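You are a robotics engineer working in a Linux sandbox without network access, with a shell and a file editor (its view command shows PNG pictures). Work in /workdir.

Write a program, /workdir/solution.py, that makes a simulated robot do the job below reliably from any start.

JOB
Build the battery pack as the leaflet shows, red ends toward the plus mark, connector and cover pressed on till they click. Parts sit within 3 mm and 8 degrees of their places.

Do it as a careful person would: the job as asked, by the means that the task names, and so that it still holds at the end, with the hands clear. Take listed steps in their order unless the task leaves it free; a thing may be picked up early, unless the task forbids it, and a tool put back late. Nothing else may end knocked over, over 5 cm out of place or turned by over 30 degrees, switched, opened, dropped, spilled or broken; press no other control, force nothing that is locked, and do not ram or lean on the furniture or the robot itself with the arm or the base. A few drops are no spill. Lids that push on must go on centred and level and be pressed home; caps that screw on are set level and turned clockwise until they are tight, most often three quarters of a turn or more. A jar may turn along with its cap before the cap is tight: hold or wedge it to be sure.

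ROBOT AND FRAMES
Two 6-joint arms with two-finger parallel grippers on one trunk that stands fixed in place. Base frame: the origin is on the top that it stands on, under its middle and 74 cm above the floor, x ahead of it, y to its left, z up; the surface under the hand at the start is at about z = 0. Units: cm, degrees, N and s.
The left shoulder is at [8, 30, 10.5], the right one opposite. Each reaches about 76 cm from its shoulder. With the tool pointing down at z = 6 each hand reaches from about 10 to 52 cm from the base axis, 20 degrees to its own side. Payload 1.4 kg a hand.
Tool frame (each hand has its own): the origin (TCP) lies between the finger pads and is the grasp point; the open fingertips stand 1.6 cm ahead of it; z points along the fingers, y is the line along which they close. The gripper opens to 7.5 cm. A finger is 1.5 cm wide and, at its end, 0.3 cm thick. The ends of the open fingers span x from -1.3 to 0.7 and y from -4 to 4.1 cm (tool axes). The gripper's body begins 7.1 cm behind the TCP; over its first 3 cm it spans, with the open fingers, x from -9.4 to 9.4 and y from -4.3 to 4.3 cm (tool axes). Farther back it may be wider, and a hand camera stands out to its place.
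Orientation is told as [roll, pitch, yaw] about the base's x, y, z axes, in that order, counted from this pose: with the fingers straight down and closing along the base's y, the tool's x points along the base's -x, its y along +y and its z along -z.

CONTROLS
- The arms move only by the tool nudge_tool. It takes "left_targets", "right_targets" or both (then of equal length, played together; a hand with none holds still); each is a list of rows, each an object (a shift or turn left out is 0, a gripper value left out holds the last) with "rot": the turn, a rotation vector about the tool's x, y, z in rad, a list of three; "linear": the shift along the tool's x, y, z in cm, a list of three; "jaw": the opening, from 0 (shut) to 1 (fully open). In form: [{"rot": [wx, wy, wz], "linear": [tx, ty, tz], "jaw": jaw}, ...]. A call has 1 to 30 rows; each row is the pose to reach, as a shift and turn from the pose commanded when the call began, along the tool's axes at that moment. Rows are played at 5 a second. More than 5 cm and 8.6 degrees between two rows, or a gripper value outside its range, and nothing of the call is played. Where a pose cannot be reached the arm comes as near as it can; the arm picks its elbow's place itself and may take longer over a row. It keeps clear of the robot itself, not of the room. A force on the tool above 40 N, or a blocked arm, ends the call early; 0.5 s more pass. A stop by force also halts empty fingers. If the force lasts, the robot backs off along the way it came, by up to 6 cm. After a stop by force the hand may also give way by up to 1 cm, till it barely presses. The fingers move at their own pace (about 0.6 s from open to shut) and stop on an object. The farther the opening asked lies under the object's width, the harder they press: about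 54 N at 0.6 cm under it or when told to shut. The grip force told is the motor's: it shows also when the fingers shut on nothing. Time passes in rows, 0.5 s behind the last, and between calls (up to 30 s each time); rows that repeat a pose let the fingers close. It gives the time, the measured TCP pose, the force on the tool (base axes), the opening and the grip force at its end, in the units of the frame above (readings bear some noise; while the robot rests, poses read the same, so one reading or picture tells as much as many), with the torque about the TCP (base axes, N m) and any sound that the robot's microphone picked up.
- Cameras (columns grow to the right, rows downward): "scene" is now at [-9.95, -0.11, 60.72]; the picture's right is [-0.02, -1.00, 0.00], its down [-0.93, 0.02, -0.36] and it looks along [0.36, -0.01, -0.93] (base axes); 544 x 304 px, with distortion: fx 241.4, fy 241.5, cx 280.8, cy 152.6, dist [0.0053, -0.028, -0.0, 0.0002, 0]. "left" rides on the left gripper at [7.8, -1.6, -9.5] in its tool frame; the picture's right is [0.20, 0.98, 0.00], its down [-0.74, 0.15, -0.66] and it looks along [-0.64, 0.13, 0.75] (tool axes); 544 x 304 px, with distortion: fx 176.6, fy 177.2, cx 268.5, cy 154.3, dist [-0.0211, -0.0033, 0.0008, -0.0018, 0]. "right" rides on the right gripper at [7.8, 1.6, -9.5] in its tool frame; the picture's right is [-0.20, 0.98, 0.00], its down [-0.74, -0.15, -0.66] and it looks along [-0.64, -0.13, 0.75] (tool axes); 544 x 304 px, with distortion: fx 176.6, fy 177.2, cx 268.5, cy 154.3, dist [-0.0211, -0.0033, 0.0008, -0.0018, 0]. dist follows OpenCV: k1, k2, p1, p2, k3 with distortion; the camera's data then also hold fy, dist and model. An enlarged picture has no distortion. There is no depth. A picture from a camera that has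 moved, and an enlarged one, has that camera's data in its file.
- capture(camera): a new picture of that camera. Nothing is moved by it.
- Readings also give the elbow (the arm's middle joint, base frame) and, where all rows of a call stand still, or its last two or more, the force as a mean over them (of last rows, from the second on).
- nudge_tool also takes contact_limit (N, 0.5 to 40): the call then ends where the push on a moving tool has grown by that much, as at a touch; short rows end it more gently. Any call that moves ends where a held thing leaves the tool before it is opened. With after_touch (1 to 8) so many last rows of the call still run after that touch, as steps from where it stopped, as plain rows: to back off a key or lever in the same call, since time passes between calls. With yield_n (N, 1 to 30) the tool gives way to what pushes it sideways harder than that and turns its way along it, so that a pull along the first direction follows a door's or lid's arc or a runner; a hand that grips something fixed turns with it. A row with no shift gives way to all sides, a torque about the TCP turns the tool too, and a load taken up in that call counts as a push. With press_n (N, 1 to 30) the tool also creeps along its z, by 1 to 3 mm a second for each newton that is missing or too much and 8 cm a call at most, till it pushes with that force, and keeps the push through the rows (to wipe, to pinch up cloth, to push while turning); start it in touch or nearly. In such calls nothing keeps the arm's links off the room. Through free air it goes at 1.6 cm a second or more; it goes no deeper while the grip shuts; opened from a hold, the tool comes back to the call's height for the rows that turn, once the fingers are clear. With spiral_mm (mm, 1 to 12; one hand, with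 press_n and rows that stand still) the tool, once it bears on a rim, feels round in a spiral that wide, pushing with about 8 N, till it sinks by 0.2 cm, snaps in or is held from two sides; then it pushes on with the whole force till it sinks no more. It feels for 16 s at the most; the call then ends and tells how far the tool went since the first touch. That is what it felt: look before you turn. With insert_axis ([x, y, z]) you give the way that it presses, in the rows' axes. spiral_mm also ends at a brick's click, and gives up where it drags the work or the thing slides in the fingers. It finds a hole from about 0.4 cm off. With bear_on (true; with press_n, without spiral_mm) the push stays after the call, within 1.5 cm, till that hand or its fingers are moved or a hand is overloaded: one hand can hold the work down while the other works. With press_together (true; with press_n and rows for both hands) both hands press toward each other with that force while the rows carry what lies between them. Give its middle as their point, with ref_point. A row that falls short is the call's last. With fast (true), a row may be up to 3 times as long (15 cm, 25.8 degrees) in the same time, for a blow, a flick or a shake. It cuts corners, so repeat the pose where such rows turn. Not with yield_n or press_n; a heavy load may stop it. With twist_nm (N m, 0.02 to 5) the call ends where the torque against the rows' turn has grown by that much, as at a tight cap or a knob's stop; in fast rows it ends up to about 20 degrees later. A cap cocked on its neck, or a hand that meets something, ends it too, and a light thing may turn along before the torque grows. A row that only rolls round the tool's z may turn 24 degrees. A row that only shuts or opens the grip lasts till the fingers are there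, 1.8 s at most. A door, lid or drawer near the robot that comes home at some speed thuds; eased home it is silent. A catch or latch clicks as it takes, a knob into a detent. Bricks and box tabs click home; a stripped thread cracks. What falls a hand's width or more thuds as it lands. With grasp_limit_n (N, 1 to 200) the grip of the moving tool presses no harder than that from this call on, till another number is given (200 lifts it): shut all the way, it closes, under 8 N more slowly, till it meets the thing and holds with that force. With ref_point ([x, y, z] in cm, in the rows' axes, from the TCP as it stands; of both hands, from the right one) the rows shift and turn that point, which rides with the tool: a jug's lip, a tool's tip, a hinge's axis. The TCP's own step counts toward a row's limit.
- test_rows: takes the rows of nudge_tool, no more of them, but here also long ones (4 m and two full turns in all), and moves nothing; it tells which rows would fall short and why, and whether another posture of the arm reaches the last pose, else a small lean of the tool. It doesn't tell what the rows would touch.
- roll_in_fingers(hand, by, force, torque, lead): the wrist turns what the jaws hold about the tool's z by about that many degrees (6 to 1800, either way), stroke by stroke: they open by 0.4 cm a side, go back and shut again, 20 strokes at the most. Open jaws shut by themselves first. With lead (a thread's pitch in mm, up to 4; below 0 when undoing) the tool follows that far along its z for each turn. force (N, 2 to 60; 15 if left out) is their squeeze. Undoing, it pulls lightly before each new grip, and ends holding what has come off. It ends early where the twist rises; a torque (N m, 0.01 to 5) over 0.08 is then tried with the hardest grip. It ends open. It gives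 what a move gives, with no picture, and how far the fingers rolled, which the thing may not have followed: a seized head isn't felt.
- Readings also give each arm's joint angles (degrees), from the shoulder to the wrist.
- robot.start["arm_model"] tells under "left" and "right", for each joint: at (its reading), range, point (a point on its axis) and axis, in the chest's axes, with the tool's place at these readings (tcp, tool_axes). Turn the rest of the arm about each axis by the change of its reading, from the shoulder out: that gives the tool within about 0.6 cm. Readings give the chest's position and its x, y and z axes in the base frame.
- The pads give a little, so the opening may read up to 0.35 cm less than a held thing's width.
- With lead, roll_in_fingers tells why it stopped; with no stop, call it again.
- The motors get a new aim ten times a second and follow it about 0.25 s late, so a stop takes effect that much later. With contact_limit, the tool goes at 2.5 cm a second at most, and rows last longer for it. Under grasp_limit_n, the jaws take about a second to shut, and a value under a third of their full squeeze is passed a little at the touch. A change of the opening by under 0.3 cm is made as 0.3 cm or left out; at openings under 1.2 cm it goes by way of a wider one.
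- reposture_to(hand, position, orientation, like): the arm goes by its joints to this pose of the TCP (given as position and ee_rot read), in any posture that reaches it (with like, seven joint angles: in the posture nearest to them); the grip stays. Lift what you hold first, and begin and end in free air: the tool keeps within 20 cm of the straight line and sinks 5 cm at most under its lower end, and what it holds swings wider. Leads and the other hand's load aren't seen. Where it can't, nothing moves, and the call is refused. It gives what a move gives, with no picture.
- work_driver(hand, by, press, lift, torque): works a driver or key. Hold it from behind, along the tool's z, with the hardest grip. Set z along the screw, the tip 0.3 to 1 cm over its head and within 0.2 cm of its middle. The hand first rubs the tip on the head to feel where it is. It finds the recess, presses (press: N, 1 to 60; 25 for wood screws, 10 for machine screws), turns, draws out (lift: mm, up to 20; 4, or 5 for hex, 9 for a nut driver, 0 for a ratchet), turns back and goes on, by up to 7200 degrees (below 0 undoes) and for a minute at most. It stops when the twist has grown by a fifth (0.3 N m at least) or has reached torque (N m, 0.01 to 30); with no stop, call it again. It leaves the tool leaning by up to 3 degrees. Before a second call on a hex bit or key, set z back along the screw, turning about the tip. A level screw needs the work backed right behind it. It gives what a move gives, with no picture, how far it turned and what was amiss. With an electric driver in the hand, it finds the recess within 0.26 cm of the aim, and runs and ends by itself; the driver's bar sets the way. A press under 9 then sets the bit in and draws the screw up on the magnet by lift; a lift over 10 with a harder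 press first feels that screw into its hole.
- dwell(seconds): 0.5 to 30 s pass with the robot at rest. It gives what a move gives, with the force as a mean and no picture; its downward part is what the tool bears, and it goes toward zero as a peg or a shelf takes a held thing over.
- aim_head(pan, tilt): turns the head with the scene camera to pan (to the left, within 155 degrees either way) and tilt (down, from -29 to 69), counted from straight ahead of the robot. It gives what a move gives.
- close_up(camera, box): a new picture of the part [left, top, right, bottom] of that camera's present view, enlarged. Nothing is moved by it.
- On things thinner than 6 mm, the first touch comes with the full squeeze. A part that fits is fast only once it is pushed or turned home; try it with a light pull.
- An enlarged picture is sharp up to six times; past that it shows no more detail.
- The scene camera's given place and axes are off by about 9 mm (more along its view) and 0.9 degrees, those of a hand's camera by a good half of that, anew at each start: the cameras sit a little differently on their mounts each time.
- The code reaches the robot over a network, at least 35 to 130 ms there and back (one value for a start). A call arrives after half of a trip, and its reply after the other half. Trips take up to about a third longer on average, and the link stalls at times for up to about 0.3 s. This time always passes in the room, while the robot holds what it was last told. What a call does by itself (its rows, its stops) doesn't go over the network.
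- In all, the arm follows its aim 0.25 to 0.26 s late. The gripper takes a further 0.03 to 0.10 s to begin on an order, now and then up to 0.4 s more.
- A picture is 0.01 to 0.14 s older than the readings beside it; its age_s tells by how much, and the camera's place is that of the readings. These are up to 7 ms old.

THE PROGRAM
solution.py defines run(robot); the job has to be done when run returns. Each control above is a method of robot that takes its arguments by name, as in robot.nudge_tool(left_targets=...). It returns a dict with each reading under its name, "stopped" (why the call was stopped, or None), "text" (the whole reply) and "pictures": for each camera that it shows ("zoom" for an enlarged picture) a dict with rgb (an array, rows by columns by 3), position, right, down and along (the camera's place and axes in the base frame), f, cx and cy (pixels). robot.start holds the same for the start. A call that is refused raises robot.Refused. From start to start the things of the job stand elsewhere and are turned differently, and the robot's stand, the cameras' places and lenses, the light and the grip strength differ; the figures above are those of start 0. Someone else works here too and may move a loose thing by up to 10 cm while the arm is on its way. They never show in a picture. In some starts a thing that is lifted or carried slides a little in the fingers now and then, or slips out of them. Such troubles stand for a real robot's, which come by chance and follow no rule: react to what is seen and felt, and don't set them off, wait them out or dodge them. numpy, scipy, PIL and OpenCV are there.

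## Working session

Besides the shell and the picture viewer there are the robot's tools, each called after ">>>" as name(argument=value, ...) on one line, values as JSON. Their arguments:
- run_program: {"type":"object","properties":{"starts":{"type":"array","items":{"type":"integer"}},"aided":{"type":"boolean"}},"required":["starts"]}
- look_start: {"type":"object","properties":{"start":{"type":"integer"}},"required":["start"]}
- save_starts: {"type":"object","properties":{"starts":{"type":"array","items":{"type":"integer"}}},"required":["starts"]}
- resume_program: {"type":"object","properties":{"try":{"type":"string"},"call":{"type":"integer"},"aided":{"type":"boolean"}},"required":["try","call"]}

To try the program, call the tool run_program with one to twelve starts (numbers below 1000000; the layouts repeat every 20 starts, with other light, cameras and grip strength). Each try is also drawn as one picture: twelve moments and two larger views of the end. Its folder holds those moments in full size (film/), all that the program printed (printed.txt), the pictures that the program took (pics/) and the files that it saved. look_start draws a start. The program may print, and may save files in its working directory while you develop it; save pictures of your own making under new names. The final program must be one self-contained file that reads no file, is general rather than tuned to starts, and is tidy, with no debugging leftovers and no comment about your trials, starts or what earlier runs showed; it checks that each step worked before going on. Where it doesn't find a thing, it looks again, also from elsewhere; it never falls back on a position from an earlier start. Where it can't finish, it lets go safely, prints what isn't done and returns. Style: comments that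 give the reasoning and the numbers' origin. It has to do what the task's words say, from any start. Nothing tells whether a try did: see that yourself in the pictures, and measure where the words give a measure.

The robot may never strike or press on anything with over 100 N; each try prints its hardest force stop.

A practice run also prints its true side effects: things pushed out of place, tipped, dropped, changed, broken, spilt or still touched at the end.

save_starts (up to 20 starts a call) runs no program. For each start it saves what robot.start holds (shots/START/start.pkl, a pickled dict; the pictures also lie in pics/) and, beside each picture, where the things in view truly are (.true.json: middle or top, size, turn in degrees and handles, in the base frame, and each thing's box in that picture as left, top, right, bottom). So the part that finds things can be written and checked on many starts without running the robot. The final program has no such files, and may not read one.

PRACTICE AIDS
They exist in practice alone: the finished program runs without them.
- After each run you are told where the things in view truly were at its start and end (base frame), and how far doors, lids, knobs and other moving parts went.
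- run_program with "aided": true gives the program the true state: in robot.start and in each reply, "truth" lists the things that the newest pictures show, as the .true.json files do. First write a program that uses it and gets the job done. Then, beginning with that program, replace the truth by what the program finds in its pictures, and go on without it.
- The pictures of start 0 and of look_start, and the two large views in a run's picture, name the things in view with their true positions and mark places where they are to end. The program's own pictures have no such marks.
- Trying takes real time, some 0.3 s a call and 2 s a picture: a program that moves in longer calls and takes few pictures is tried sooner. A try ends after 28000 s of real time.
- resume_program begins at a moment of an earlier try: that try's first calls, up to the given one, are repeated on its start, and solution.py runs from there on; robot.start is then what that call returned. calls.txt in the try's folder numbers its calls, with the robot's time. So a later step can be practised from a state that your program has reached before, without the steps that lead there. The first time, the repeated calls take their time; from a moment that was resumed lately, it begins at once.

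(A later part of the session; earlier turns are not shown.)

```bash
cd /workdir && sed -n 1,470p dev/src/40_job.py
```

```text
# ------------------------------------------------------------------------------- parts

SAFE = 4.6          # what travels stays this high; the pack reaches to 3.3
AMPLE = 2.2         # opened so much wider than a part, the fingers clear the lugs that hold it
TROUBLES = 16       # so many, and the job is given up
# Where a part is tried, along and across its seat; the lead-ins catch 0.12 to each side.
TAPS = [(0, 0), (0, 0), (-.14, 0), (.14, 0), (0, .16), (0, -.16), (-.28, 0), (.28, 0),
        (-.14, .16), (.14, -.16), (-.14, -.16), (.14, .16)]
TABLE_GRID = np.moveaxis(np.mgrid[-30:16, -40:41, :1][..., 0], 0, -1).astype(float)
HALF_TURN, TOPPLE, BACK = turn(180 * Z), turn(90 * X), frame(-7 * Z)


class Kind:
    """A sort of part: how to know it, hold it and set it in.

    depth: how far the fingertips reach down its sides. slides: places for them along it,
    toward the camera, the best first. entry: the height that its foot has to clear.
    proud: felt to stay higher than this over its seat, it has caught on a wall.
    room: how much wider than the part the fingers may open at the seat. catch: how high
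    its catch, if it has one, holds it over its seat till it is pressed.
    """

    def __init__(self, name, shape, key, depth, slides, entry, proud, room=.8, catch=0, keyed=False):
        self.name, self.shape, self.key, self.entry, self.proud = name, shape, key, entry, proud
        self.release, self.catch = shape.size[1] + room, catch
        self.turns = [HERE] if keyed else [HERE, HALF_TURN]
        self.width, self.halo = shape.size[1], Shape([centred(shape.size + .4, WHITE)])
        holds = [(yaw, slide, .5 * rank) for yaw in (0, 180) for rank, slide in enumerate(slides)]
        if shape.size[0] < 5:       # a short part can be shifted about by its ends, too
            holds += [(90, 0, 1), (-90, 0, 1)]
        grasps, costs = [], []
        for (yaw, slide, cost), lean in itertools.product(holds, (0, 8, -8, 16, -16, 25, -25, 34, -34)):
            # Leaning about the closing line gains reach; the tip's lower corner keeps its depth.
            height = shape.high[2] - depth + np.ptp(TIP_X) / 2 * abs(np.sin(np.radians(lean)))
            grasps.append(turn(yaw * Z) @ frame((slide, 0, height), np.diag([1, -1, -1]))
                          @ turn(lean * Y) @ frame(-TIP_MIDDLE))
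            costs.append(cost + (lean / 14) ** 2)
        self.grasps, self.costs = np.array(grasps), np.array(costs)
        self.endwise = np.abs(self.grasps[:, 0, 1]) > .5
        self.upright, self.forms = self, [self]
        if shape.size[2] > 2 * self.width:
            # A thin part topples when it falls. Flat, it is a kind of its own, and is held by
            # an end to leave room for the other hand.
            end = shape.size[0] / 2 - .6
            self.forms.append(Kind(name, shape.posed(TOPPLE), key, self.width - .05, (end, -end), entry, proud))
            self.forms[1].upright = self

    def span(self, grasp):
        """The part's size between the fingers."""
        return np.abs(grasp[:3, 1]) @ self.shape.size

    def opening(self, grasp, wider=AMPLE):
        return min(self.span(grasp) + wider, WIDE)

    def raised(self, poses, height=SAFE):
        """The poses with the part's foot at a height."""
        foot = carry(poses, self.shape.box)[..., 2].min(-1)
        return shifted(poses, np.maximum(height - foot, 0)[..., None] * Z)


class Part:
    def __init__(self, kind, pose):
        self.kind, self.pose = kind, pose
        self.home = pose            # where it last stood free


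BOARD = Kind("board", board_shape(), GREEN, .72, (0, 2.4, -2.4, 4.5, -4.5), RIM, .5)
PLATES = {name: Kind(f"{name} plate", plate_shape(colour), colour, .72, (0, .6, -.6), RIM, .5)
          for name, colour in (("blue", BLUE), ("white", WHITE), ("red", RED))}
CELL = Kind("cell", cell_shape(), TEAL, 1.22, (0, .8, -.8), FLOOR + 1.8, .85, room=.35, keyed=True)
CONNECTOR = Kind("connector", connector_shape(), YELLOW, .7, (0, .5, -.5), SOCKET_RIM, .4, catch=.15)
COVER = Kind("cover", cover_shape(), RED, .85, (0, 2, 4, -2, 6), FLOOR + 1.8, .6, catch=.15, keyed=True)

# The leaflet's steps, each with its parts and their seats. The plus mark is at -y.
TO_PLUS = turn(-90 * Z)
STEPS = [
    [Part(BOARD, frame((BOARD_X, 0, FLOOR + .9)) @ TO_PLUS)],
    [Part(PLATES[name], frame((-.365, PLATE_PITCH * place, FLOOR + .9)))
     for name, place in (("blue", 1.5), ("white", .5), ("white", -.5), ("red", -1.5))],
    [Part(CELL, frame((RIB_X + CHANNEL_PITCH * x, PLATE_PITCH * y, FLOOR + .9)) @ TO_PLUS)
     for x in (.5, -.5) for y in (1, 0, -1)],
    [Part(CONNECTOR, frame((0, SOCKET_Y, FLOOR + .8)))],
    [Part(COVER, frame((0, 0, RIM + .6)) @ TO_PLUS)],
]


def things(parts):
    return [(part.kind.shape, part.pose) for part in parts]


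def around(shape, pose, margin):
    return carry(pose, shape.box + margin * np.sign(shape.box))


# --------------------------------------------------------------------------------- job

class Job:
    def __init__(self, robot):
        self.rig = Rig(robot)
        self.open = [seat for step in STEPS for seat in step]
        self.loose, self.built = [], []
        self.unchecked = None       # seat, arm and hand pose of a part just set in
        self.pads, self.leaflets = [], []
        self.clearings = None       # the bare table round each point of TABLE_GRID
        self.busy = None
        self.head_mount = None      # from the head camera's read pose to its true one
        self.failures = []          # arms and hand poses that have gone wrong
        self.stray = None           # a part that may lie anyhow near its pose
        self.phantoms = []          # parts that a close look didn't find where they seemed to be

    def others(self, *but):
        """Everything on the table that is known."""
        return [(JIG, HERE), *self.pads, *things(p for p in self.loose + self.built if p not in but)]

    @property
    def tall(self):
        return [*self.leaflets, (ROBOT, self.rig.base)]

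    # -- looking

    def find_jig(self, view):
        """Fixes the frame on the jig, and learns the head camera's mount from it."""
        search, told = Search(view, [TABLE_TOP]), view.pose
        search.hide([arm.limbs for arm in self.rig.arms])
        found = search.find(JIG, JIG_BLUE, lambda p: norm(p, axis=1) < 75)
        if not found or found[0][1] < .6:
            raise Trouble("the jig isn't to be seen")
        fit = Fit(JIG, found[0][0], [view], [], (.7, .7, 1, .03, .03, 1.5), reaches=(14, 6, 2.5))
        # The camera's own place is the less sure one: the jig stands on the table.
        sight = fit.pose[:3, 3] - view.eye
        self.rig.base = inv(shifted(fit.pose, -sight * fit.pose[2, 3] / sight[2]))
        view.pose = inv(fit.pose) @ told
        self.head_mount = inv(self.rig.base @ told) @ view.pose
        self.pads, self.leaflets = list(search.pads()), list(search.leaflets())

    def survey(self):
        """Looks over the table with the head's camera."""
        self.park()
        self.rig.call("aim_head", pan=0, tilt=60)
        view = self.rig.look("scene", zoom=2.85)
        if self.head_mount is None:
            self.find_jig(view)
        else:
            view.pose = view.pose @ self.head_mount
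        self.loose = []
        self.clearings = self.collect(view, [arm.limbs for arm in self.rig.arms]).clearings(TABLE_GRID)

    def fit_loose(self, kind, guess, view, others, doubt=1):
        """Fits a part that rests on its foot; the long cover may lie aslant on a mat's edge."""
        spread = (.3, .3, .3, .03, 1.5, 2) if kind is COVER else (.2, .2, .003, .03, .2, 3)
        reach = max(doubt * view.f / norm(guess[:3, 3] - view.eye) / 2, 5)
        return Fit(kind.shape, guess, [view], others, np.multiply(spread, (doubt, doubt, 1, 1, 1, 1)),
                   guess, (reach, max(reach / 3, 4), 2.5))

    def identify(self, search, kind, region, others):
        """Fits of a kind in a view, the surest first. Their merit is the share of colour
        times the share of edges that fit."""
        found = []
        # Shade can hide a white plate's end, so plates are also tried farther along.
        slides = (0, 1, -1, 2, -2) if kind.key == WHITE else (0,)
        for pose, share in search.find(kind.shape, kind.key, region)[:9]:
            fit = max((self.fit_loose(kind, guess, search.view, others)
                       for guess in pose @ frame(np.outer(slides, X))), key=lambda fit: fit.quality)
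            found.append((share * fit.quality, fit))
        note("   identify", kind.name, [(round(float(m), 2), *p.pose[:2, 3].round(1).tolist()) for m, p in found])
        return sorted(found, key=lambda f: -f[0])

    def collect(self, view, hidden):
        """Adds the parts that are still wanted and that a view shows."""
        search = Search(view, [TABLE_TOP, *self.pads])
        search.hide([*hidden, (JIG, HERE), *self.tall, *things(self.built)])
        # Large parts first: their red and white is then not taken for a plate's.
        for kind in (COVER, CELL, BOARD, CONNECTOR, *PLATES.values()):
            search.hide([(p.kind.halo, p.pose) for p in self.loose])
            count = sum(seat.kind is kind for seat in self.open) - len(self.known(kind))
            if count > 0:
                found = self.identify(search, kind, self.near_work, self.others())
                self.loose += [Part(kind, fit.pose) for merit, fit in found
                               if self.credible(kind, fit.pose, merit)][:count]
        return search

    def credible(self, kind, pose, merit):
        """True parts reach a merit of 0.27, look-alikes 0.23. More is asked where a close
        look has found nothing before, and nothing can stand inside the jig."""
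        doubts = sum(p.kind is kind and norm(between(p.pose, pose)[:3]) < 3 for p in self.phantoms)
        return merit > .24 + .1 * doubts and JIG.clearance(HERE, carry(pose, kind.shape.box)).min() > -.3

    def look_round(self, arm):
        self.collect(arm.look(zoom=1.9), [arm.fingers, *[a.limbs for a in self.rig.arms if a is not arm]])

    def known(self, kind):
        return [part for part in self.loose if part.kind is kind]

    def comb(self, kind):
        """Looks for a part with the hands' cameras, from all round each arm's foot."""
        for arm, swing in itertools.product(self.rig.arms, (130, 90, 50, 10, -30)):
            self.park(but=arm)
            self.swing(arm, np.r_[swing, DRAWN_IN[1], 0])
            self.look_round(arm)
            if self.known(kind):
                return
        missed = [part for part in self.phantoms if part.kind is kind]
        raise Trouble(f"no {kind.name} is to be seen", *missed[-1:])

    def near_work(self, points):
        return (norm(points, axis=1) < 46) & (carry(inv(self.rig.base), points)[:, 0] > -8)

    def calibrate(self, arm):
        """Finds where the hand's camera sits, from the fingers in its picture."""
        for gap, spread, reaches in ((7., (.4, .4, .3, .5, .5, .5), (40, 16, 6, 3)),
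                                     (1.5, (.1, .1, .05, .1, .1, .1), (8, 3))):
            arm.set_gap(gap)
            shape, hand = arm.fingers
            view = arm.look(carry(hand, np.array(list(itertools.product(
                (-3, 1.5), (-gap / 2 - 2, gap / 2 + 2), (-3, 2.5))))), 2.3)
            fit = Fit(shape, hand, [view], self.others(), spread, frame(hand[:3, 3]), reaches)
            if fit.quality < .3:
                raise Trouble("the fingers aren't to be made out")
            arm.mount = inv(fit.pose) @ view.pose

    def anchor(self, arm, view):
        """Corrects a hand camera's view by the jig in it; gives the hand's true pose."""
        shape, sway, others = JIG, np.repeat((.3, 1), 3), self.others()[1:]
        if self.open[0].kind is COVER:
            # The cover's edges look like the case's, and the strip left to see tells little.
            shape, sway, others = BED, .4 * sway, [(CASE, HERE), *others]

        def fitted(doubt, reaches):
            hand = view.pose @ inv(arm.mount)
            held = [(arm.load.kind.shape, hand @ arm.grip)] if arm.load else []
            return Fit(shape, HERE, [view], [(arm.fingers[0], hand), *held, *others],
                       doubt * sway, frame(hand[:3, 3]), reaches)

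        fit = fitted(1, (16, 6, 3))
        if fit.quality < .55:       # the case's many parallel edges can be taken for each other
            fit = max(fit, fitted(2, (32, 12, 6, 3)), key=lambda fit: fit.quality)
        view.pose = inv(fit.pose) @ view.pose
        fit = fitted(.2, (2.5,))
        view.pose = inv(fit.pose) @ view.pose
        if fit.quality < .25:
            raise Trouble("the jig isn't to be made out")
        return view.pose @ inv(arm.mount)

    def sight_jig(self, arm, view):
        arm.learn(self.anchor(arm, view))

    def touch_jig(self, arm):
        """Pictures tell the fingers' distance from the camera to 3 mm only. A look while
        they stand on the case's floor tells it better."""
        poses = np.array([seat.pose for seat in STEPS[2]])
        cost = self.efforts(arm, CELL, CELL.grasps, poses, []) + CELL.costs
        place, grasp = np.unravel_index(cost.argmin(), cost.shape)
        hand = poses[place] @ CELL.grasps[grasp]
        self.travel(arm, shifted(hand, 3 * Z), 0)
        self.sight_jig(arm, self.look_at_tips(arm))
        arm.trim(shifted(hand, .8 * Z), .1)
        arm.shift(-2.4 * Z, longest=(.4, 8))
        view = self.look_at_tips(arm)
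        hand = self.anchor(arm, view)
        tip = min(carry(hand, hand_points(0)[0]), key=lambda point: point[2])
        ray = tip - view.eye
        note("   touch", round(tip[2] - FLOOR, 2))
        if abs(tip[2] - FLOOR) < .6:
            arm.move_origin(ray / ray[2] * (FLOOR - tip[2]) @ hand[:3, :3])
        arm.relax()
        self.rise(arm)

    def meet_jig(self, arm):
        """An arm's first looks at the jig, from three postures, teach it its errors."""
        stands = np.array([frame((x, y, 10)) @ turn(yaw * Z) @ turn((180 + lean) * Y)
                           for x, y, yaw, lean in itertools.product(
                               (-12, -4, 0), (-9, 0, 9), range(-90, 91, 30), (0, -15, -30))])
        cameras = stands @ arm.mount
        cost = np.array([angle(c[:3, 2], -c[:3, 3]) for c in cameras]) / 10
        # The black fingers are measured at the first stand, clear of the black case and cover.
        eyes, tips = cameras[:, None, :3, 3], carry(stands, np.array([(0, 0, TIP), (-3, 0, -2)]))
        ground = eyes + (tips - eyes) * eyes[..., 2:] / (eyes - tips)[..., 2:]
        dark = [(JIG, HERE), *things(p for p in self.loose if p.kind is COVER)]
        shaded = np.min([shape.clearance(pose, ground).min(1) for shape, pose in dark], 0) < 4
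        for first in (True, False, False):
            _, joints, room = arm.solve(stands)
            best = np.argmin(cost + 100 * (room < 6) + 20 * first * shaded)
            self.travel(arm, stands[best])
            if first:
                self.calibrate(arm)
                view = arm.look()
                found = Search(view, [TABLE_TOP]).find(JIG, JIG_BLUE, lambda p: norm(p, axis=1) < 20)
                if not found:
                    raise Trouble("the hand's camera doesn't see the jig")
                view = arm.rig.look(arm.side, inv(found[0][0]) @ view.pose, around(JIG, HERE, 1), 1.8)
                view.pose = inv(Fit(JIG, HERE, [view], [], (.4, .4, .6, 3, 3, 2),
                                    reaches=(24, 10, 4)).pose) @ view.pose
            else:
                view = arm.look(around(JIG, HERE, 0), 1.8)
            self.sight_jig(arm, view)
            cost += 6 * np.exp(-(norm(joints - joints[best], axis=1) / 50) ** 2)
        self.touch_jig(arm)
        arm.met_jig = True

    def sight_part(self, arm, part, view):
        """Finds a loose part's pose anew in a view of the hand's camera: by its colours, and
        by its edges alone, as a face in the arm's shadow loses its colour. True if it lies
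        about where it was thought to; otherwise its grasp has to be planned again."""
        kind, before, others = part.kind, part.pose, [arm.fingers, *self.others(part)]
        search = Search(view, [TABLE_TOP, *self.pads])
        search.hide([arm.fingers])
        found = self.identify(search, kind, lambda p: kind.shape.clearance(before, p) < 2, others)
        fits = [fit for _, fit in found if not any(
            norm(between(twin.pose, fit.pose)[:3]) < 1.5 for twin in self.known(kind) if twin is not part)]
        fit = max([*fits[:1], self.fit_loose(kind, before, view, others, 2.5)], key=lambda fit: fit.quality)
        note("   sighted", [round(float(f.quality), 2) for f in (*fits[:1], fit)], between(before, fit.pose))
        if fit.quality > .35:
            part.pose = max((fit.pose @ t for t in kind.turns), key=lambda p: p[:3, 0] @ before[:3, 0])
            return norm(between(before, part.pose) / (2.5, 2.5, 2.5, 15, 15, 15)) < 1
        count = len(self.known(kind))
        self.loose.remove(part)
        self.phantoms.append(part)
        self.look_round(arm)
        if len(self.known(kind)) < count:
            raise Trouble(f"the {kind.name} isn't where it was")
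        return False

    def sight_load(self, arm, view, first=False):
        """Finds how the held part sits in the fingers. One view tells too little of its depth
        and pitch; those are kept as they were when it was taken. Between the pads it can only
        slide along, so a later look moves it across only if that fits much better."""
        kind, pose = arm.load.kind, arm.hand @ arm.grip
        closing, up = arm.hand[:3, 1], pose[:3, 2]
        pivot = frame(carry(arm.hand, (TIP - .3) * Z), np.c_[np.cross(closing, up), closing, up])
        free, slid = (Fit(kind.shape, pose, [view], [arm.fingers, *self.others()], spread, pivot)
                      for spread in ((.15, .04, .003, .03, .03, .3), (.2, .002, .003, .02, .02, .02)))
        fit = free if first or free.quality > slid.quality + .2 else slid
        note("   load q%.2f" % fit.quality, fit.step[:6], "FREE" * (fit is free and not first))
        if fit.quality < .1:
            raise Trouble(f"the {kind.name} isn't to be made out in the fingers")
        arm.grip = inv(arm.hand) @ fit.pose

    def still_there(self, arm, part):
        """A last look from right over a part: someone else may have moved it meanwhile."""
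        view = self.look_at_tips(arm, part.kind)
        fit = self.fit_loose(part.kind, part.pose, view, [arm.fingers, *self.others(part)])
        note("   last %s q%.2f n%d" % (part.kind.name, fit.quality, fit.count), between(part.pose, fit.pose))
        return fit.quality > .1

    def look_at_tips(self, arm, kind=CELL):
        """One picture of the fingertips, a part's near half and what lies round them."""
        half = min(kind.shape.size[0] / 2, 5.5)
        return arm.look(carry(arm.hand, np.array([(half + 1, 0, 2), (-1, 0, 2)])), 2.)

    # -- planning

    def efforts(self, arm, kind, grasps, poses, obstacles, wider=AMPLE):
        """What each grasp costs at each pose; without end where it can't be had."""
        hands = (poses[:, None] @ grasps).reshape(-1, 4, 4)
        above = (kind.raised(poses)[:, None] @ grasps).reshape(-1, 4, 4)
        readings, joints, room = arm.solve(np.vstack([hands, above]))
        room = room.reshape(2, -1).min(0)
        cost = np.where(room > 3, np.maximum(10 - room, 0) / 4, np.inf)
        # With the elbow bent by over 135 degrees the gripper comes close to its own arm.
        cost += np.maximum(joints[:len(hands), 2] - 135, 0) / 2
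        for failed, hand in self.failures:
            if failed is arm:
                cost += 5 * np.exp(-np.sum((between(hands, hand) / (3, 3, 3, 25, 25, 25)) ** 2, 1))
        able = np.flatnonzero(np.isfinite(cost))
        fingers, body = (np.array(points)[able % len(grasps)]
                         for points in zip(*[hand_points(kind.opening(grasp, wider)) for grasp in grasps]))
        for at, points, keep, group in (
                (hands, fingers, .4, [*obstacles, *self.leaflets]),
                (hands, body, 1.5, [*obstacles, *self.leaflets, TABLE_TOP]),
                (readings, np.hstack([fingers, body]), 1., [(ROBOT, HERE)])):
            points = carry(at[able], points)
            clear = np.min([shape.clearance(pose, points, 1.5).min(1) for shape, pose in group], 0)
            cost[able] += np.where(clear > keep - 1, 12 * np.maximum(keep - clear, 0), np.inf)
        return cost.reshape(len(poses), -1)

    def clear_places(self, part):
        """Poses in which a part could stand on the bare table, the nearest to the jig first."""
        shape = part.kind.shape
        # The fingers want 2 cm round it; the table counts as clear along its middle line.
        line = np.linspace(-.5, .5, 7)[:, None] * shape.size[0] * X
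        spots = TABLE_GRID[::2, ::6][self.clearings[::2, ::6] > 2 + shape.size[1] / 2]
        poses = (frame(spots - shape.low[2] * Z)[:, None] @ turn(np.arange(0, 360, 45)[:, None] * Z)).reshape(-1, 4, 4)
        cells = np.round(carry(poses, line) - TABLE_GRID[0, 0]).astype(int)
        room = self.clearings[tuple(np.clip(cells[..., i], 0, n - 1) for i, n in enumerate(self.clearings.shape))]
        known = np.min([s.clearance(p, carry(poses, line), 5).min(1) for s, p in self.others(part)], 0)
        poses = poses[np.minimum(room.min(1), known) > 2 + shape.size[1] / 2]
        return poses[np.argsort(norm(poses[:, :2, 3], axis=1), kind="stable")][:240]

    def plan(self, seats):
        """The arm, the part, the grasp, the seat and the pose to go on with. Parts of a kind
        are shared out among their seats so that as many as can go straight in. Where none
        can, the seat is None and the pose a place on the table from which the part can."""
        kind = seats[0].kind
        seats = [seat for seat in seats if seat.kind is kind]
        parts = self.known(kind)

        def costs(poses, obstacles):        # by pose, arm and grasp
            return np.stack([self.efforts(arm, kind, kind.grasps, np.array(poses), obstacles)
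                             for arm in self.rig.arms], 1)

        taking = np.vstack([costs([part.pose], self.others(part)) for part in parts]) + kind.costs
        taking += [[.3 * (arm is not self.busy)] for arm in self.rig.arms]
        seating = np.array([costs([seat.pose @ t for t in kind.turns], []) for seat in seats])
        seating[..., kind.endwise] = np.inf
        direct = taking[:, None, None] + seating
        least = np.minimum(direct.min((2, 3, 4)), 1e3)
        p, s = min(zip(*linear_sum_assignment(least)), key=lambda pair: least[pair])
        if least[p, s] > 10 and len(places := self.clear_places(parts[p])):
            resting = costs(places, self.others(parts[p]))
            onward = (resting + kind.costs + seating[s].min(0)).min((1, 2), keepdims=True)
            detour = taking[p] + resting + onward
            if detour.min() + 6 < least[p, s]:
                place, a, g = np.unravel_index(detour.argmin(), detour.shape)
                return self.rig.arms[a], parts[p], kind.grasps[g], None, places[place]
        if least[p, s] == 1e3:
            raise Trouble(f"no grasp brings the {kind.name} to its seat")
        t, a, g = np.unravel_index(direct[p, s].argmin(), direct[p, s].shape)
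        return self.rig.arms[a], parts[p], kind.grasps[g], seats[s], seats[s].pose @ kind.turns[t]

    # -- moving

    def swing(self, arm, end, gap=None):
        """Takes the arm to joint angles: straight, or drawn in to pass what stands tall."""
        start = arm.joints
        points = np.vstack(hand_points(arm.gap))
        if arm.load:
            points = np.vstack([points, carry(arm.grip, arm.load.kind.shape.box)])
        routes = []
        for share, via in ((0, 0), (.5, 0), (1, 0), (1, 1)):
            stops = np.array([start, start, end, end])
            stops[1:3, 1:5] += share * (DRAWN_IN[via] - stops[1:3, 1:5])
            joints = np.vstack([np.linspace(a, b, int(norm(b - a) / 5) + 2)[1:]
                                for a, b in zip(stops, stops[1:]) if norm(b - a) > 0] + [end])
            swept = carry(arm.hands_at(joints), points)
            lowest = swept[..., 2].min(1)
            lift = np.maximum(min(SAFE, lowest[-1]) - lowest, 0)
            clear = min(shape.clearance(pose, swept + lift[:, None, None] * Z).min()
                        for shape, pose in self.tall)
            routes.append((min(clear, 2.5) - .1 * share, shifted(arm.linkage.forward(joints)[0], lift[:, None] * Z)))
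        poses = max(routes, key=lambda route: route[0])[1]
        if not arm.play(list(poses), gap):
            raise Trouble("the arm was stopped on its way")

    def travel(self, arm, hand, gap=None):
        self.park(but=arm)
        _, (end,), (room,) = arm.solve(hand[None])
        if room < 0:
            raise Trouble("a pose is out of reach")
        self.swing(arm, end, gap)

    def park(self, but=None):
        """One arm works at a time, while the other is parked."""
        for arm in self.rig.arms:
            if arm is not but and norm(arm.joints - PARKED) > 10:
                self.swing(arm, PARKED)
        self.busy = but

    def rise(self, arm):
        """Lifts the hand and its load to the height for travelling."""
        points = carry(arm.hand @ arm.grip, arm.load.kind.shape.box) if arm.load else arm.tips
        arm.shift(max(SAFE + .2 - points[:, 2].min(), 0) * Z, longest=(1.2, 8))

    def step_aside(self, arm, kind, hand):
        """Thin parts are looked at between the open fingers from 4 cm beside the hand's pose,
        where their faces show."""
        aside = frame(np.sign(arm.mount[1, 3]) * 4 * (kind is not COVER) * Y)
        stands = hand @ np.array([aside, inv(aside), HERE])
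        points = carry(stands, np.vstack(hand_points(WIDE)))
```

```bash
cd /workdir && sed -n 471,920p dev/src/40_job.py
```

```text
        clear = np.min([shape.clearance(pose, points).min(1) for shape, pose in self.tall], 0)
        good = (arm.solve(stands)[2] > 1) & (clear > 1.5)
        self.travel(arm, stands[np.argmax(good | (0, 0, 1))], WIDE)

    def feel(self, arm, level):
        """Sets the fingertips on what lies under them, with about 3 N; tells how far over
        a level that is."""
        if not arm.shift((level - .7 - arm.tips[:, 2].min()) * Z, longest=(.4, 8)):
            raise Trouble("the hand was stopped on its way down")
        arm.relax()
        return arm.tips[:, 2].min() - level

    def sound(self, arm, part):
        """How much higher than thought the ground beside a part is, if it is free to touch.
        The hand is never 0.9 cm off, so then it has met something else."""
        ground = part.pose[2, 3] + part.kind.shape.low[2]
        landed = arm.tips + (ground + .35 - arm.tips[:, 2].min()) * Z
        if min(shape.clearance(pose, landed).min() for shape, pose in self.others(part)) < .25:
            return 0
        over = self.feel(arm, ground)
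        note("   sound", round(over, 2))
        return over * (over < .9)

    def pick(self, arm, part, grasp):
        """Takes a part up, unless it turns out to lie elsewhere."""
        kind = part.kind
        self.step_aside(arm, kind, kind.raised(part.pose) @ grasp)
        view = arm.look(around(kind.shape, part.pose, 1), 2 if kind.shape.size[0] > 10 else 2.6)
        if not self.sight_part(arm, part, view):
            return
        over = kind.shape.high[2] - carry(grasp, TIP * Z)[2] + .5
        self.travel(arm, kind.raised(part.pose) @ grasp, kind.opening(grasp))
        arm.trim(shifted(part.pose @ grasp, over * Z), .1)
        if not self.still_there(arm, part):
            return self.rise(arm)
        if kind is not COVER:
            sight = part.pose[:3, 3] - view.eye
            part.pose = shifted(part.pose, sight / sight[2] * self.sound(arm, part))
        arm.trim(part.pose @ grasp, .07)
        self.take_hold(arm, part)
        self.loose.remove(part)
        part.home = part.pose
        self.sight_load(arm, self.look_at_tips(arm, kind), first=True)
        self.rise(arm)

    def take_hold(self, arm, part):
        kind = part.kind
        arm.set_gap(0)
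        # The pads square the part up and centre it.
        grip = inv(arm.hand) @ part.pose
        square = Rotation.align_vectors([Y], [grip[:3, :3] @ np.round(grip[1, :3])])[0].as_matrix()
        grip = frame(grip[:3, 3] * (1, 0, 1), square @ grip[:3, :3])
        if not arm.grips(kind.span(inv(grip))):
            arm.set_gap(kind.opening(inv(grip)))
            raise Trouble(f"the fingers didn't close on the {kind.name}", part)
        arm.load, arm.grip = part, grip

    def line_up(self, arm, pose):
        """Brings the held part just over a pose. The readings are good for a short way only,
        so it is looked at till the last correction is a small one."""
        kind = arm.load.kind
        goal = kind.raised(pose, kind.entry + .45)
        for _ in range(4):
            view = self.look_at_tips(arm, kind)
            self.sight_jig(arm, view)
            self.sight_load(arm, view)
            miss = np.abs(carry(arm.hand @ arm.grip, kind.shape.box) - carry(goal, kind.shape.box)).max(0)
            note("   miss", miss)
            near = miss.max() < .5
            arm.trim(goal @ inv(arm.grip), .04 if near else .15)
            if near:
                return

    def work_in(self, arm, pose):
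        """Lowers the held part into its seat.

        The soft arm gives about 5 N for each centimetre that the command lies beyond what it
        touches. A part that bears on a wall jams when it is dragged, so it is lifted and
        set on again a little aside.
        """
        kind = arm.load.kind
        self.travel(arm, kind.raised(pose) @ inv(arm.grip))
        depth = min(kind.entry - carry(pose, kind.shape.box)[:, 2].min(), 1.8)
        away = -unit(np.cross(np.cross(Z, arm.hand[:3, 0]), Z))
        # Glare lengthens the part's near end, so it seems 0.06 cm nearer the camera than it
        # is. A plate's far wall has no lead-in, so plates keep 0.05 toward the near one.
        aim = shifted(pose, -.06 * away * (kind is not COVER) - .05 * X * (kind in PLATES.values()))
        for tap, (along, across) in enumerate(TAPS):
            self.line_up(arm, shifted(aim, along * away + across * np.cross(Z, away)))
            down = (arm.hand @ arm.grip)[2, 3] - pose[2, 3] + max(.9 - depth, 0)
            arm.shift(-down * Z, longest=(.25, 8))
            if kind is not CELL:        # a small circle helps it down the lead-ins
                arm.play([shifted(arm.commanded, (.4 * np.cos(a) * (i < 8), .4 * np.sin(a) * (i < 8), -.06 * i))
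                          for i, a in enumerate(np.arange(9) * np.pi / 4)])
            arm.relax()
            held = arm.hand @ arm.grip
            miss = between(pose, held)
            note("left", miss, along, across)
            if norm(miss[:2]) < .6 and miss[2] < kind.proud:
                return
            # A wall's top is felt 0.1 cm too high. If it seems higher still, the part hangs
            # lower than thought, and so lies farther along the camera's line of sight.
            ray, lower = held[:3, 3] - (arm.hand @ arm.mount)[:3, 3], miss[2] - depth - .1
            if tap == 0 and lower > .12:
                arm.grip = inv(arm.hand) @ shifted(held, -ray / ray[2] * min(lower, .5))
            arm.shift(max(depth + .6 - between(pose, arm.hand @ arm.grip)[2], .5) * Z)
        raise Trouble(f"the {kind.name} doesn't go into its seat")

    def looks_seated(self, arm, part, hand):
        self.rise(arm)
        self.step_aside(arm, part.kind, shifted(hand, 3 * Z))
        view = arm.look(around(part.kind.shape, part.pose, 0), 2.)
        self.sight_jig(arm, view)
        fit = Fit(part.kind.shape, part.pose, [view], [arm.fingers, *self.others(part)],
                  (.05, .003, .3, .03, 2, .03), part.pose, (16, 6, 3))
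        note("seated", part.kind.name, between(part.pose, fit.pose).round(2), round(fit.quality, 2))
        return -.4 < fit.step[2] < .2 + part.kind.catch and fit.quality > .15

    def handiest(self, part):
        """An arm, and its hand's pose with the fingertips on the middle of a part's top. The
        arm at work and its present posture are the best known."""
        kind = part.kind
        touches = shifted(kind.grasps, kind.shape.high * Z - carry(kind.grasps, TIP_MIDDLE[None])[:, 0])
        cost = np.array([self.efforts(arm, kind, touches, part.pose[None], [])[0] + kind.costs
                         + 5 * (arm is not self.busy)
                         + norm(between(arm.hand, part.pose @ touches)[:, 3:], axis=1) / 30
                         for arm in self.rig.arms])
        a, t = np.unravel_index(cost.argmin(), cost.shape)
        return self.rig.arms[a], part.pose @ touches[t]

    def poise(self, part, gap):
        """Brings fingertips over the middle of a part's top."""
        arm, hand = self.handiest(part)
        self.travel(arm, part.kind.raised(part.pose) @ inv(part.pose) @ hand, gap)
        self.sight_jig(arm, self.look_at_tips(arm, part.kind))
        arm.trim(shifted(hand, 1.2 * Z), .07)
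        return arm, hand

    def feels_seated(self, part):
        """With one end on a wall, a part's middle stands 0.45 cm too high."""
        arm, hand = self.poise(part, 0)
        over = self.feel(arm, carry(part.pose, part.kind.shape.high * Z)[2])
        note("   felt", round(over, 2))
        self.rise(arm)
        return abs(over - part.kind.catch) < .3

    def press_home(self, part):
        """Presses on the part's middle; true once its catch is heard. Through a grip the
        bending wrist would prise it up again, and on a single point it would tip; so the
        fingertips stand on it, a little apart."""
        arm, hand = self.poise(part, .4 * part.kind.width)
        for _ in range(16):
            # Catches take at 24 N at the most; the robot stops itself at 40 N.
            if self.rig.latched or arm.reading("wrist_force")[2] > 30:
                break
            drift = np.clip(between(hand, arm.hand)[:3], -.2, .2) * (1, 1, 0)
            arm.shift(-.7 * Z - drift, longest=(.25, 8))
            note("   press", between(hand, arm.hand), arm.reading("wrist_force"))
        arm.relax()
        self.rise(arm)
        return self.rig.latched

    def place(self, arm, seat, pose, grasp):
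        part = arm.load
        self.rig.latched = False
        self.work_in(arm, pose)
        arm.set_gap(part.kind.release)
        part.pose, arm.load = pose, None
        self.built.append(part)
        self.unchecked = seat, arm, pose @ grasp

    def check(self, seat, arm, hand):
        """Makes sure of the part that was set in last. If it doesn't sit, it is taken out."""
        part, kind = self.built[-1], seat.kind
        # A picture tells heights poorly, so touch has the last word.
        seated = self.looks_seated(arm, part, hand) or self.feels_seated(part)
        if seated and (not kind.catch or self.press_home(part)):
            self.open.remove(seat)
            self.unchecked = None
            return
        self.unchecked, self.stray = None, self.built.pop()
        if looker := self.locate(part):
            self.fetch(looker, part)
        raise Trouble(f"the {kind.name} doesn't sit in its seat")

    def set_down(self, arm, pose):
        """Stands the held part on the table and lets it go."""
        part = arm.load
        self.travel(arm, part.kind.raised(pose) @ inv(arm.grip))
        arm.trim(shifted(pose, .7 * Z) @ inv(arm.grip), .2)
        arm.shift(-1.6 * Z, longest=(.25, 8))
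        arm.relax()
        arm.set_gap(part.kind.opening(inv(arm.grip)))
        part.pose, arm.load = pose, None
        self.loose.append(part)
        self.rise(arm)

    def free_hands(self):
        """Gets the hands up and empty, whatever has gone wrong."""
        for arm in self.rig.arms:
            self.rise(arm)
            if arm.load:
                places = np.array([*self.clear_places(arm.load), arm.load.home])
                cost = self.efforts(arm, arm.load.kind, inv(arm.grip)[None], places, self.others())
                cost[-1] = 10
                self.set_down(arm, places[cost.argmin()])

    # -- getting back what has fallen

    def look_twice(self, place):
        """An arm, and its searches of two views of a place, from 4.5 cm to either side. Where
        the place is hard to reach they are taken from nearer the jig's front."""
        ways = np.array(list(itertools.product(range(0, 180, 30), (0, 5, 10))))
        spots = (*place[:2, 3], SAFE + 1.2) + ways[:, 1:] * unit((-10, 0, 0) - place[:3, 3] * (1, 1, 0))
        yaws = np.degrees(np.arctan2(place[1, 0], place[0, 0])) + ways[:, :1]
        pairs = (frame(spots) @ turn(yaws * Z))[:, None] @ frame(np.outer((-4.5, 4.5), Y))
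        cost = np.array([self.efforts(arm, CELL, CELL.grasps, np.vstack(pairs), [], WIDE)
                         .reshape(len(pairs), 2, -1).sum(1) + CELL.costs + (arm is not self.busy)
                         + 3 * np.sin(np.radians(ways[:, :1])) + ways[:, 1:] for arm in self.rig.arms])
        a, pair, grasp = np.unravel_index(cost.argmin(), cost.shape)
        arm, searches = self.rig.arms[a], []
        for hand in pairs[pair] @ CELL.grasps[grasp]:
            self.travel(arm, hand, WIDE)
            view = arm.look(zoom=1.9)
            if JIG.clearance(HERE, place[None, :3, 3], 9) < 6:
                self.sight_jig(arm, view)
            searches.append(Search(view, []))
            searches[-1].hide([arm.fingers, *self.tall, *[(p.kind.halo, p.pose) for p in self.loose]])
        return arm, searches

    def may_rest(self, kind, pose):
        """Whether a part could lie so: the right way up for its kind, on something and in nothing."""
        gap = min(a.clearance(a_pose, carry(b_pose, b.skin[0])).min() for other in (TABLE_TOP, *self.others())
                  for (a, a_pose), (b, b_pose) in itertools.permutations((other, (kind.shape, pose))))
        return pose[2, 2] > .6 and -.55 < gap < .7 and not self.taken(kind, pose)

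    def taken(self, kind, pose):
        """Whether another part of the kind is known to be at a pose."""
        return any(part.kind is kind and norm(between(part.pose, pose)[:3]) < 1.2
                   for part in self.loose + self.built)

    def guesses(self, part, first, second):
        """Kinds and rough poses for a stray part: in a seat, or within 13 cm of where it was
        lost, on the table, the jig, the case or the cells."""
        def near(points):
            return norm((points - part.pose[:3, 3])[..., :2], axis=-1) < 13

        yield from ((seat.kind, seat.pose) for seat in self.open
                    if seat.kind is part.kind.upright and near(seat.pose[:3, 3]))
        for kind, level in itertools.product(part.kind.upright.forms, (.01, FLOOR, RIM, FLOOR + 1.8)):
            first.supports = [(Shape([centred((400, 400, level), TABLE)]), frame(level / 2 * Z))]
            found = [pose for pose, _ in first.find(kind.shape, kind.key, near) if not self.taken(kind, pose)]
            for pose in found[:2]:
                pose = first.climb(kind.shape, kind.key, pose, second)[-1]
                if kind is CELL:        # it is round, so any side may count as its top
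                    pose = pose @ turn(np.degrees(np.arctan2(-pose[2, 1], pose[2, 2])) * X)
                yield from ((kind, pose), (kind, pose @ HALF_TURN))

    def locate(self, part):
        """Finds how a stray part lies; gives the arm that has seen it, if any."""
        self.loose = [other for other in self.loose if other is not part]
        for _ in range(2):
            arm, searches = self.look_twice(part.pose)
            found = [(0, None, None)]
            for kind, guess in self.guesses(part, *searches):
                fit = Fit(kind.shape, guess, [search.view for search in searches], self.others(),
                          (.2, .15, .2, .1 if kind is CELL else 5, 2, 2), guess)
                if self.may_rest(kind, fit.pose):
                    share = np.mean([search.score(kind.shape, kind.key, fit.pose[None])[1] for search in searches])
                    found.append((share * fit.quality, kind, fit.pose))
            note("   located", [(round(float(m), 2), f is f.upright, *p[:3, 3].round(1).tolist()) for m, f, p in sorted(found[1:], key=lambda f: -f[0])[:4]])
            merit, kind, pose = max(found, key=lambda f: f[0])
            if merit < .2:
                self.phantoms.append(part)
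                return None
            before, part.kind, part.pose = part.pose, kind, pose
            if norm(between(before, pose)[:2]) < 4:     # else it is looked at from nearer
                break
        return arm

    def fetch(self, looker, part):
        """Takes a part up however it lies, and turns it upright. It may lie among other things,
        so the fingers open only a little wider than it is."""
        kind, wider = part.kind, (1.2, .5)
        cost = np.array([[self.efforts(arm, kind, kind.grasps, part.pose[None], self.others(), w)[0]
                          + kind.costs + 2 * (arm is not looker) - w for w in wider] for arm in self.rig.arms])
        if np.isinf(cost.min()):
            raise Trouble(f"no grasp reaches the {kind.name}")
        a, w, g = np.unravel_index(cost.argmin(), cost.shape)
        arm, grasp = self.rig.arms[a], kind.grasps[g]
        note("   fetch", arm.side, wider[w], grasp[:3, 3], grasp[:3, 2], cost.min().round(1), part.pose[:3, 3], part.pose[:3, 2])
        self.failures.append((arm, part.pose @ grasp))
        over = kind.shape.high[2] - carry(grasp, TIP * Z)[2] + .7
        hover = part.pose @ frame(over * Z)
        self.travel(arm, kind.raised(hover) @ grasp, kind.opening(grasp, wider[w]))
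        arm.trim(hover @ grasp, .07)
        # A flat part has to be taken right at the ground, so the fingers go on till they bear.
        arm.shift(-(over + .5 * (kind is not kind.upright)) * part.pose[:3, 2], longest=(.4, 8))
        arm.relax()
        self.take_hold(arm, part)
        self.rise(arm)
        self.sight_load(arm, self.look_at_tips(arm, kind), first=True)
        if kind is not kind.upright:
            self.hand_over(arm)
        self.stray = None

    def meeting(self, giver, taker):
        """Where two hands can both hold a toppled part, each leaning by 45 degrees to its own
        side: the pose of the part as an upright one, and both grasps on it."""
        kind = giver.load.kind.upright
        poses = np.array([self.rig.base @ frame((x, 0, z)) @ turn(yaw * Z) @ turn(roll * X) for x, z, yaw, roll
                          in itertools.product((24, 32), (12, 17), range(0, 360, 30), (-45, 45))])

        def costs(arm, grasps):
            return sum(self.efforts(arm, kind, grasps @ step, poses, []) for step in (HERE, BACK))

        taking, plans = costs(taker, kind.grasps) + kind.costs, []
        for held in inv(giver.grip @ np.array(giver.load.kind.turns) @ TOPPLE):
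            cost = taking + costs(giver, held[None])
            for g, grasp in enumerate(kind.grasps):
                fingers, body = (carry(grasp, points) for points in hand_points(kind.opening(grasp)))
                cost[:, g] += (12 * max(.8 - giver.fingers[0].clearance(held, fingers).min(), 0)
                               + max(6 - cdist(body, carry(held, hand_points(0)[1])).min(), 0))
            p, g = np.unravel_index(cost.argmin(), cost.shape)
            plans.append((cost.min(), poses[p], held, kind.grasps[g]))
        cost, *plan = min(plans, key=lambda plan: plan[0])
        note("   hand over", cost.round(1), (inv(self.rig.base) @ plan[0])[:3, 3], plan[0][:3, 0], plan[1][:3, 3], plan[1][:3, 0], plan[2][:3, 3], plan[2][:3, 0])
        if cost > 15:
            raise Trouble(f"the hands can't pass the {kind.name} between them")
        return plan

    def hand_over(self, giver):
        """Stands a toppled part up by passing it to the other hand, at right angles to the first."""
        taker, = (arm for arm in self.rig.arms if arm is not giver)
        lying, (pose, held, grasp) = giver.load, self.meeting(giver, taker)
        part, views = Part(lying.kind.upright, pose), []
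        # Each hand comes and goes along its own fingers.
        self.travel(giver, pose @ held @ BACK)
        self.swing(taker, taker.solve((pose @ grasp @ BACK)[None])[1][0], part.kind.opening(grasp))
        try:
            giver.trim(pose @ held, .2)
            for aside in (-2.5, 2.5):
                taker.trim(pose @ grasp @ frame((0, aside, -3.5)), .5)
                views.append(taker.look(around(part.kind.shape, pose, 1.5), 2.))
            fit = Fit(part.kind.shape, giver.hand @ inv(held), views, [giver.fingers, *self.others()],
                      np.repeat((.4, 3), 3), reaches=(28, 10, 4, 2.5))
            if fit.quality < .3:
                raise Trouble(f"the {part.kind.name} isn't to be made out in the other hand")
            part.pose, part.home = fit.pose, lying.home
            for short in (2, 0):
                taker.trim(fit.pose @ grasp @ frame(-short * Z), .1)
            self.take_hold(taker, part)
            giver.load = None
            giver.set_gap(giver.gap + 1.2)
        finally:
            for arm in sorted((giver, taker), key=lambda arm: arm.load is not None):
                arm.play([arm.commanded @ BACK])

    def retrieve(self):
        """Sees to a stray part. It may have fallen into a seat, or stand well where it is."""
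        part = self.stray
        if arm := self.locate(part):
            kind, corners = part.kind, carry(part.pose, part.kind.shape.box)
            seats = [(seat, seat.pose @ half) for seat in self.open for half in kind.turns if seat.kind is kind
                     and np.all(np.abs(between(seat.pose @ half, part.pose)) < (.35, .35, .45, 8, 8, 8))]
            if seats:
                seat, part.pose = seats[0]
                self.built.append(part)
                self.unchecked = seat, *self.handiest(part)
            elif (kind is not kind.upright or angle(part.pose[:3, 2], Z) > 6
                  or corners[:, 2].min() > .9 or JIG.clearance(HERE, corners).min() < 1):
                self.fetch(arm, part)
        self.stray = None

    # -- the whole job

    def advance(self):
        """Brings one more part to its seat, or nearer to it."""
        seats = next(seats for step in STEPS if (seats := [seat for seat in step if seat in self.open]))
        kind = seats[0].kind
        if not self.known(kind):
            self.comb(kind)
        # A hand pose counts as a failure till it has proved good, so another is tried next.
        for _ in range(3):
            arm, part, grasp, seat, pose = self.plan(seats)
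            self.failures.append((arm, part.pose @ grasp))
            self.pick(arm, part, grasp)
            if arm.load:
                break
        else:
            raise Trouble(f"the {kind.name} keeps turning up elsewhere")
        self.failures[-1] = arm, pose @ grasp
        if seat:
            self.place(arm, seat, pose, grasp)
        else:
            self.set_down(arm, pose)
        self.failures.pop()

    def build(self):
        """After any trouble the hands are freed and the table is looked over anew."""
        for _ in range(TROUBLES):
            try:
                self.free_hands()
                if self.stray:
                    self.retrieve()
                    self.free_hands()
                self.survey()
                for arm in self.rig.arms:
                    if not arm.met_jig:
                        self.meet_jig(arm)
                while self.open:
                    if not self.unchecked:
                        self.advance()
                    if self.unchecked:
                        self.check(*self.unchecked)
                return
            except self.rig.mishaps as mishap:
                note("TROUBLE", mishap)
                print(f"Trouble: {mishap}.")
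                self.stray = getattr(mishap, "stray", None) or self.stray

    def withdraw(self):
        """Lets go of what is still held and takes the hands clear."""
        for _ in range(3):
            with contextlib.suppress(*self.rig.mishaps):
                self.free_hands()
                self.park()
                return
        print("Not done: the hands aren't clear.")


def run(robot):
    job = Job(robot)
    try:
        job.build()
    finally:
        job.withdraw()
    if job.open:
        print("Not done:", ", ".join(seat.kind.name for seat in job.open))
    else:
        print("The pack is built.")
```

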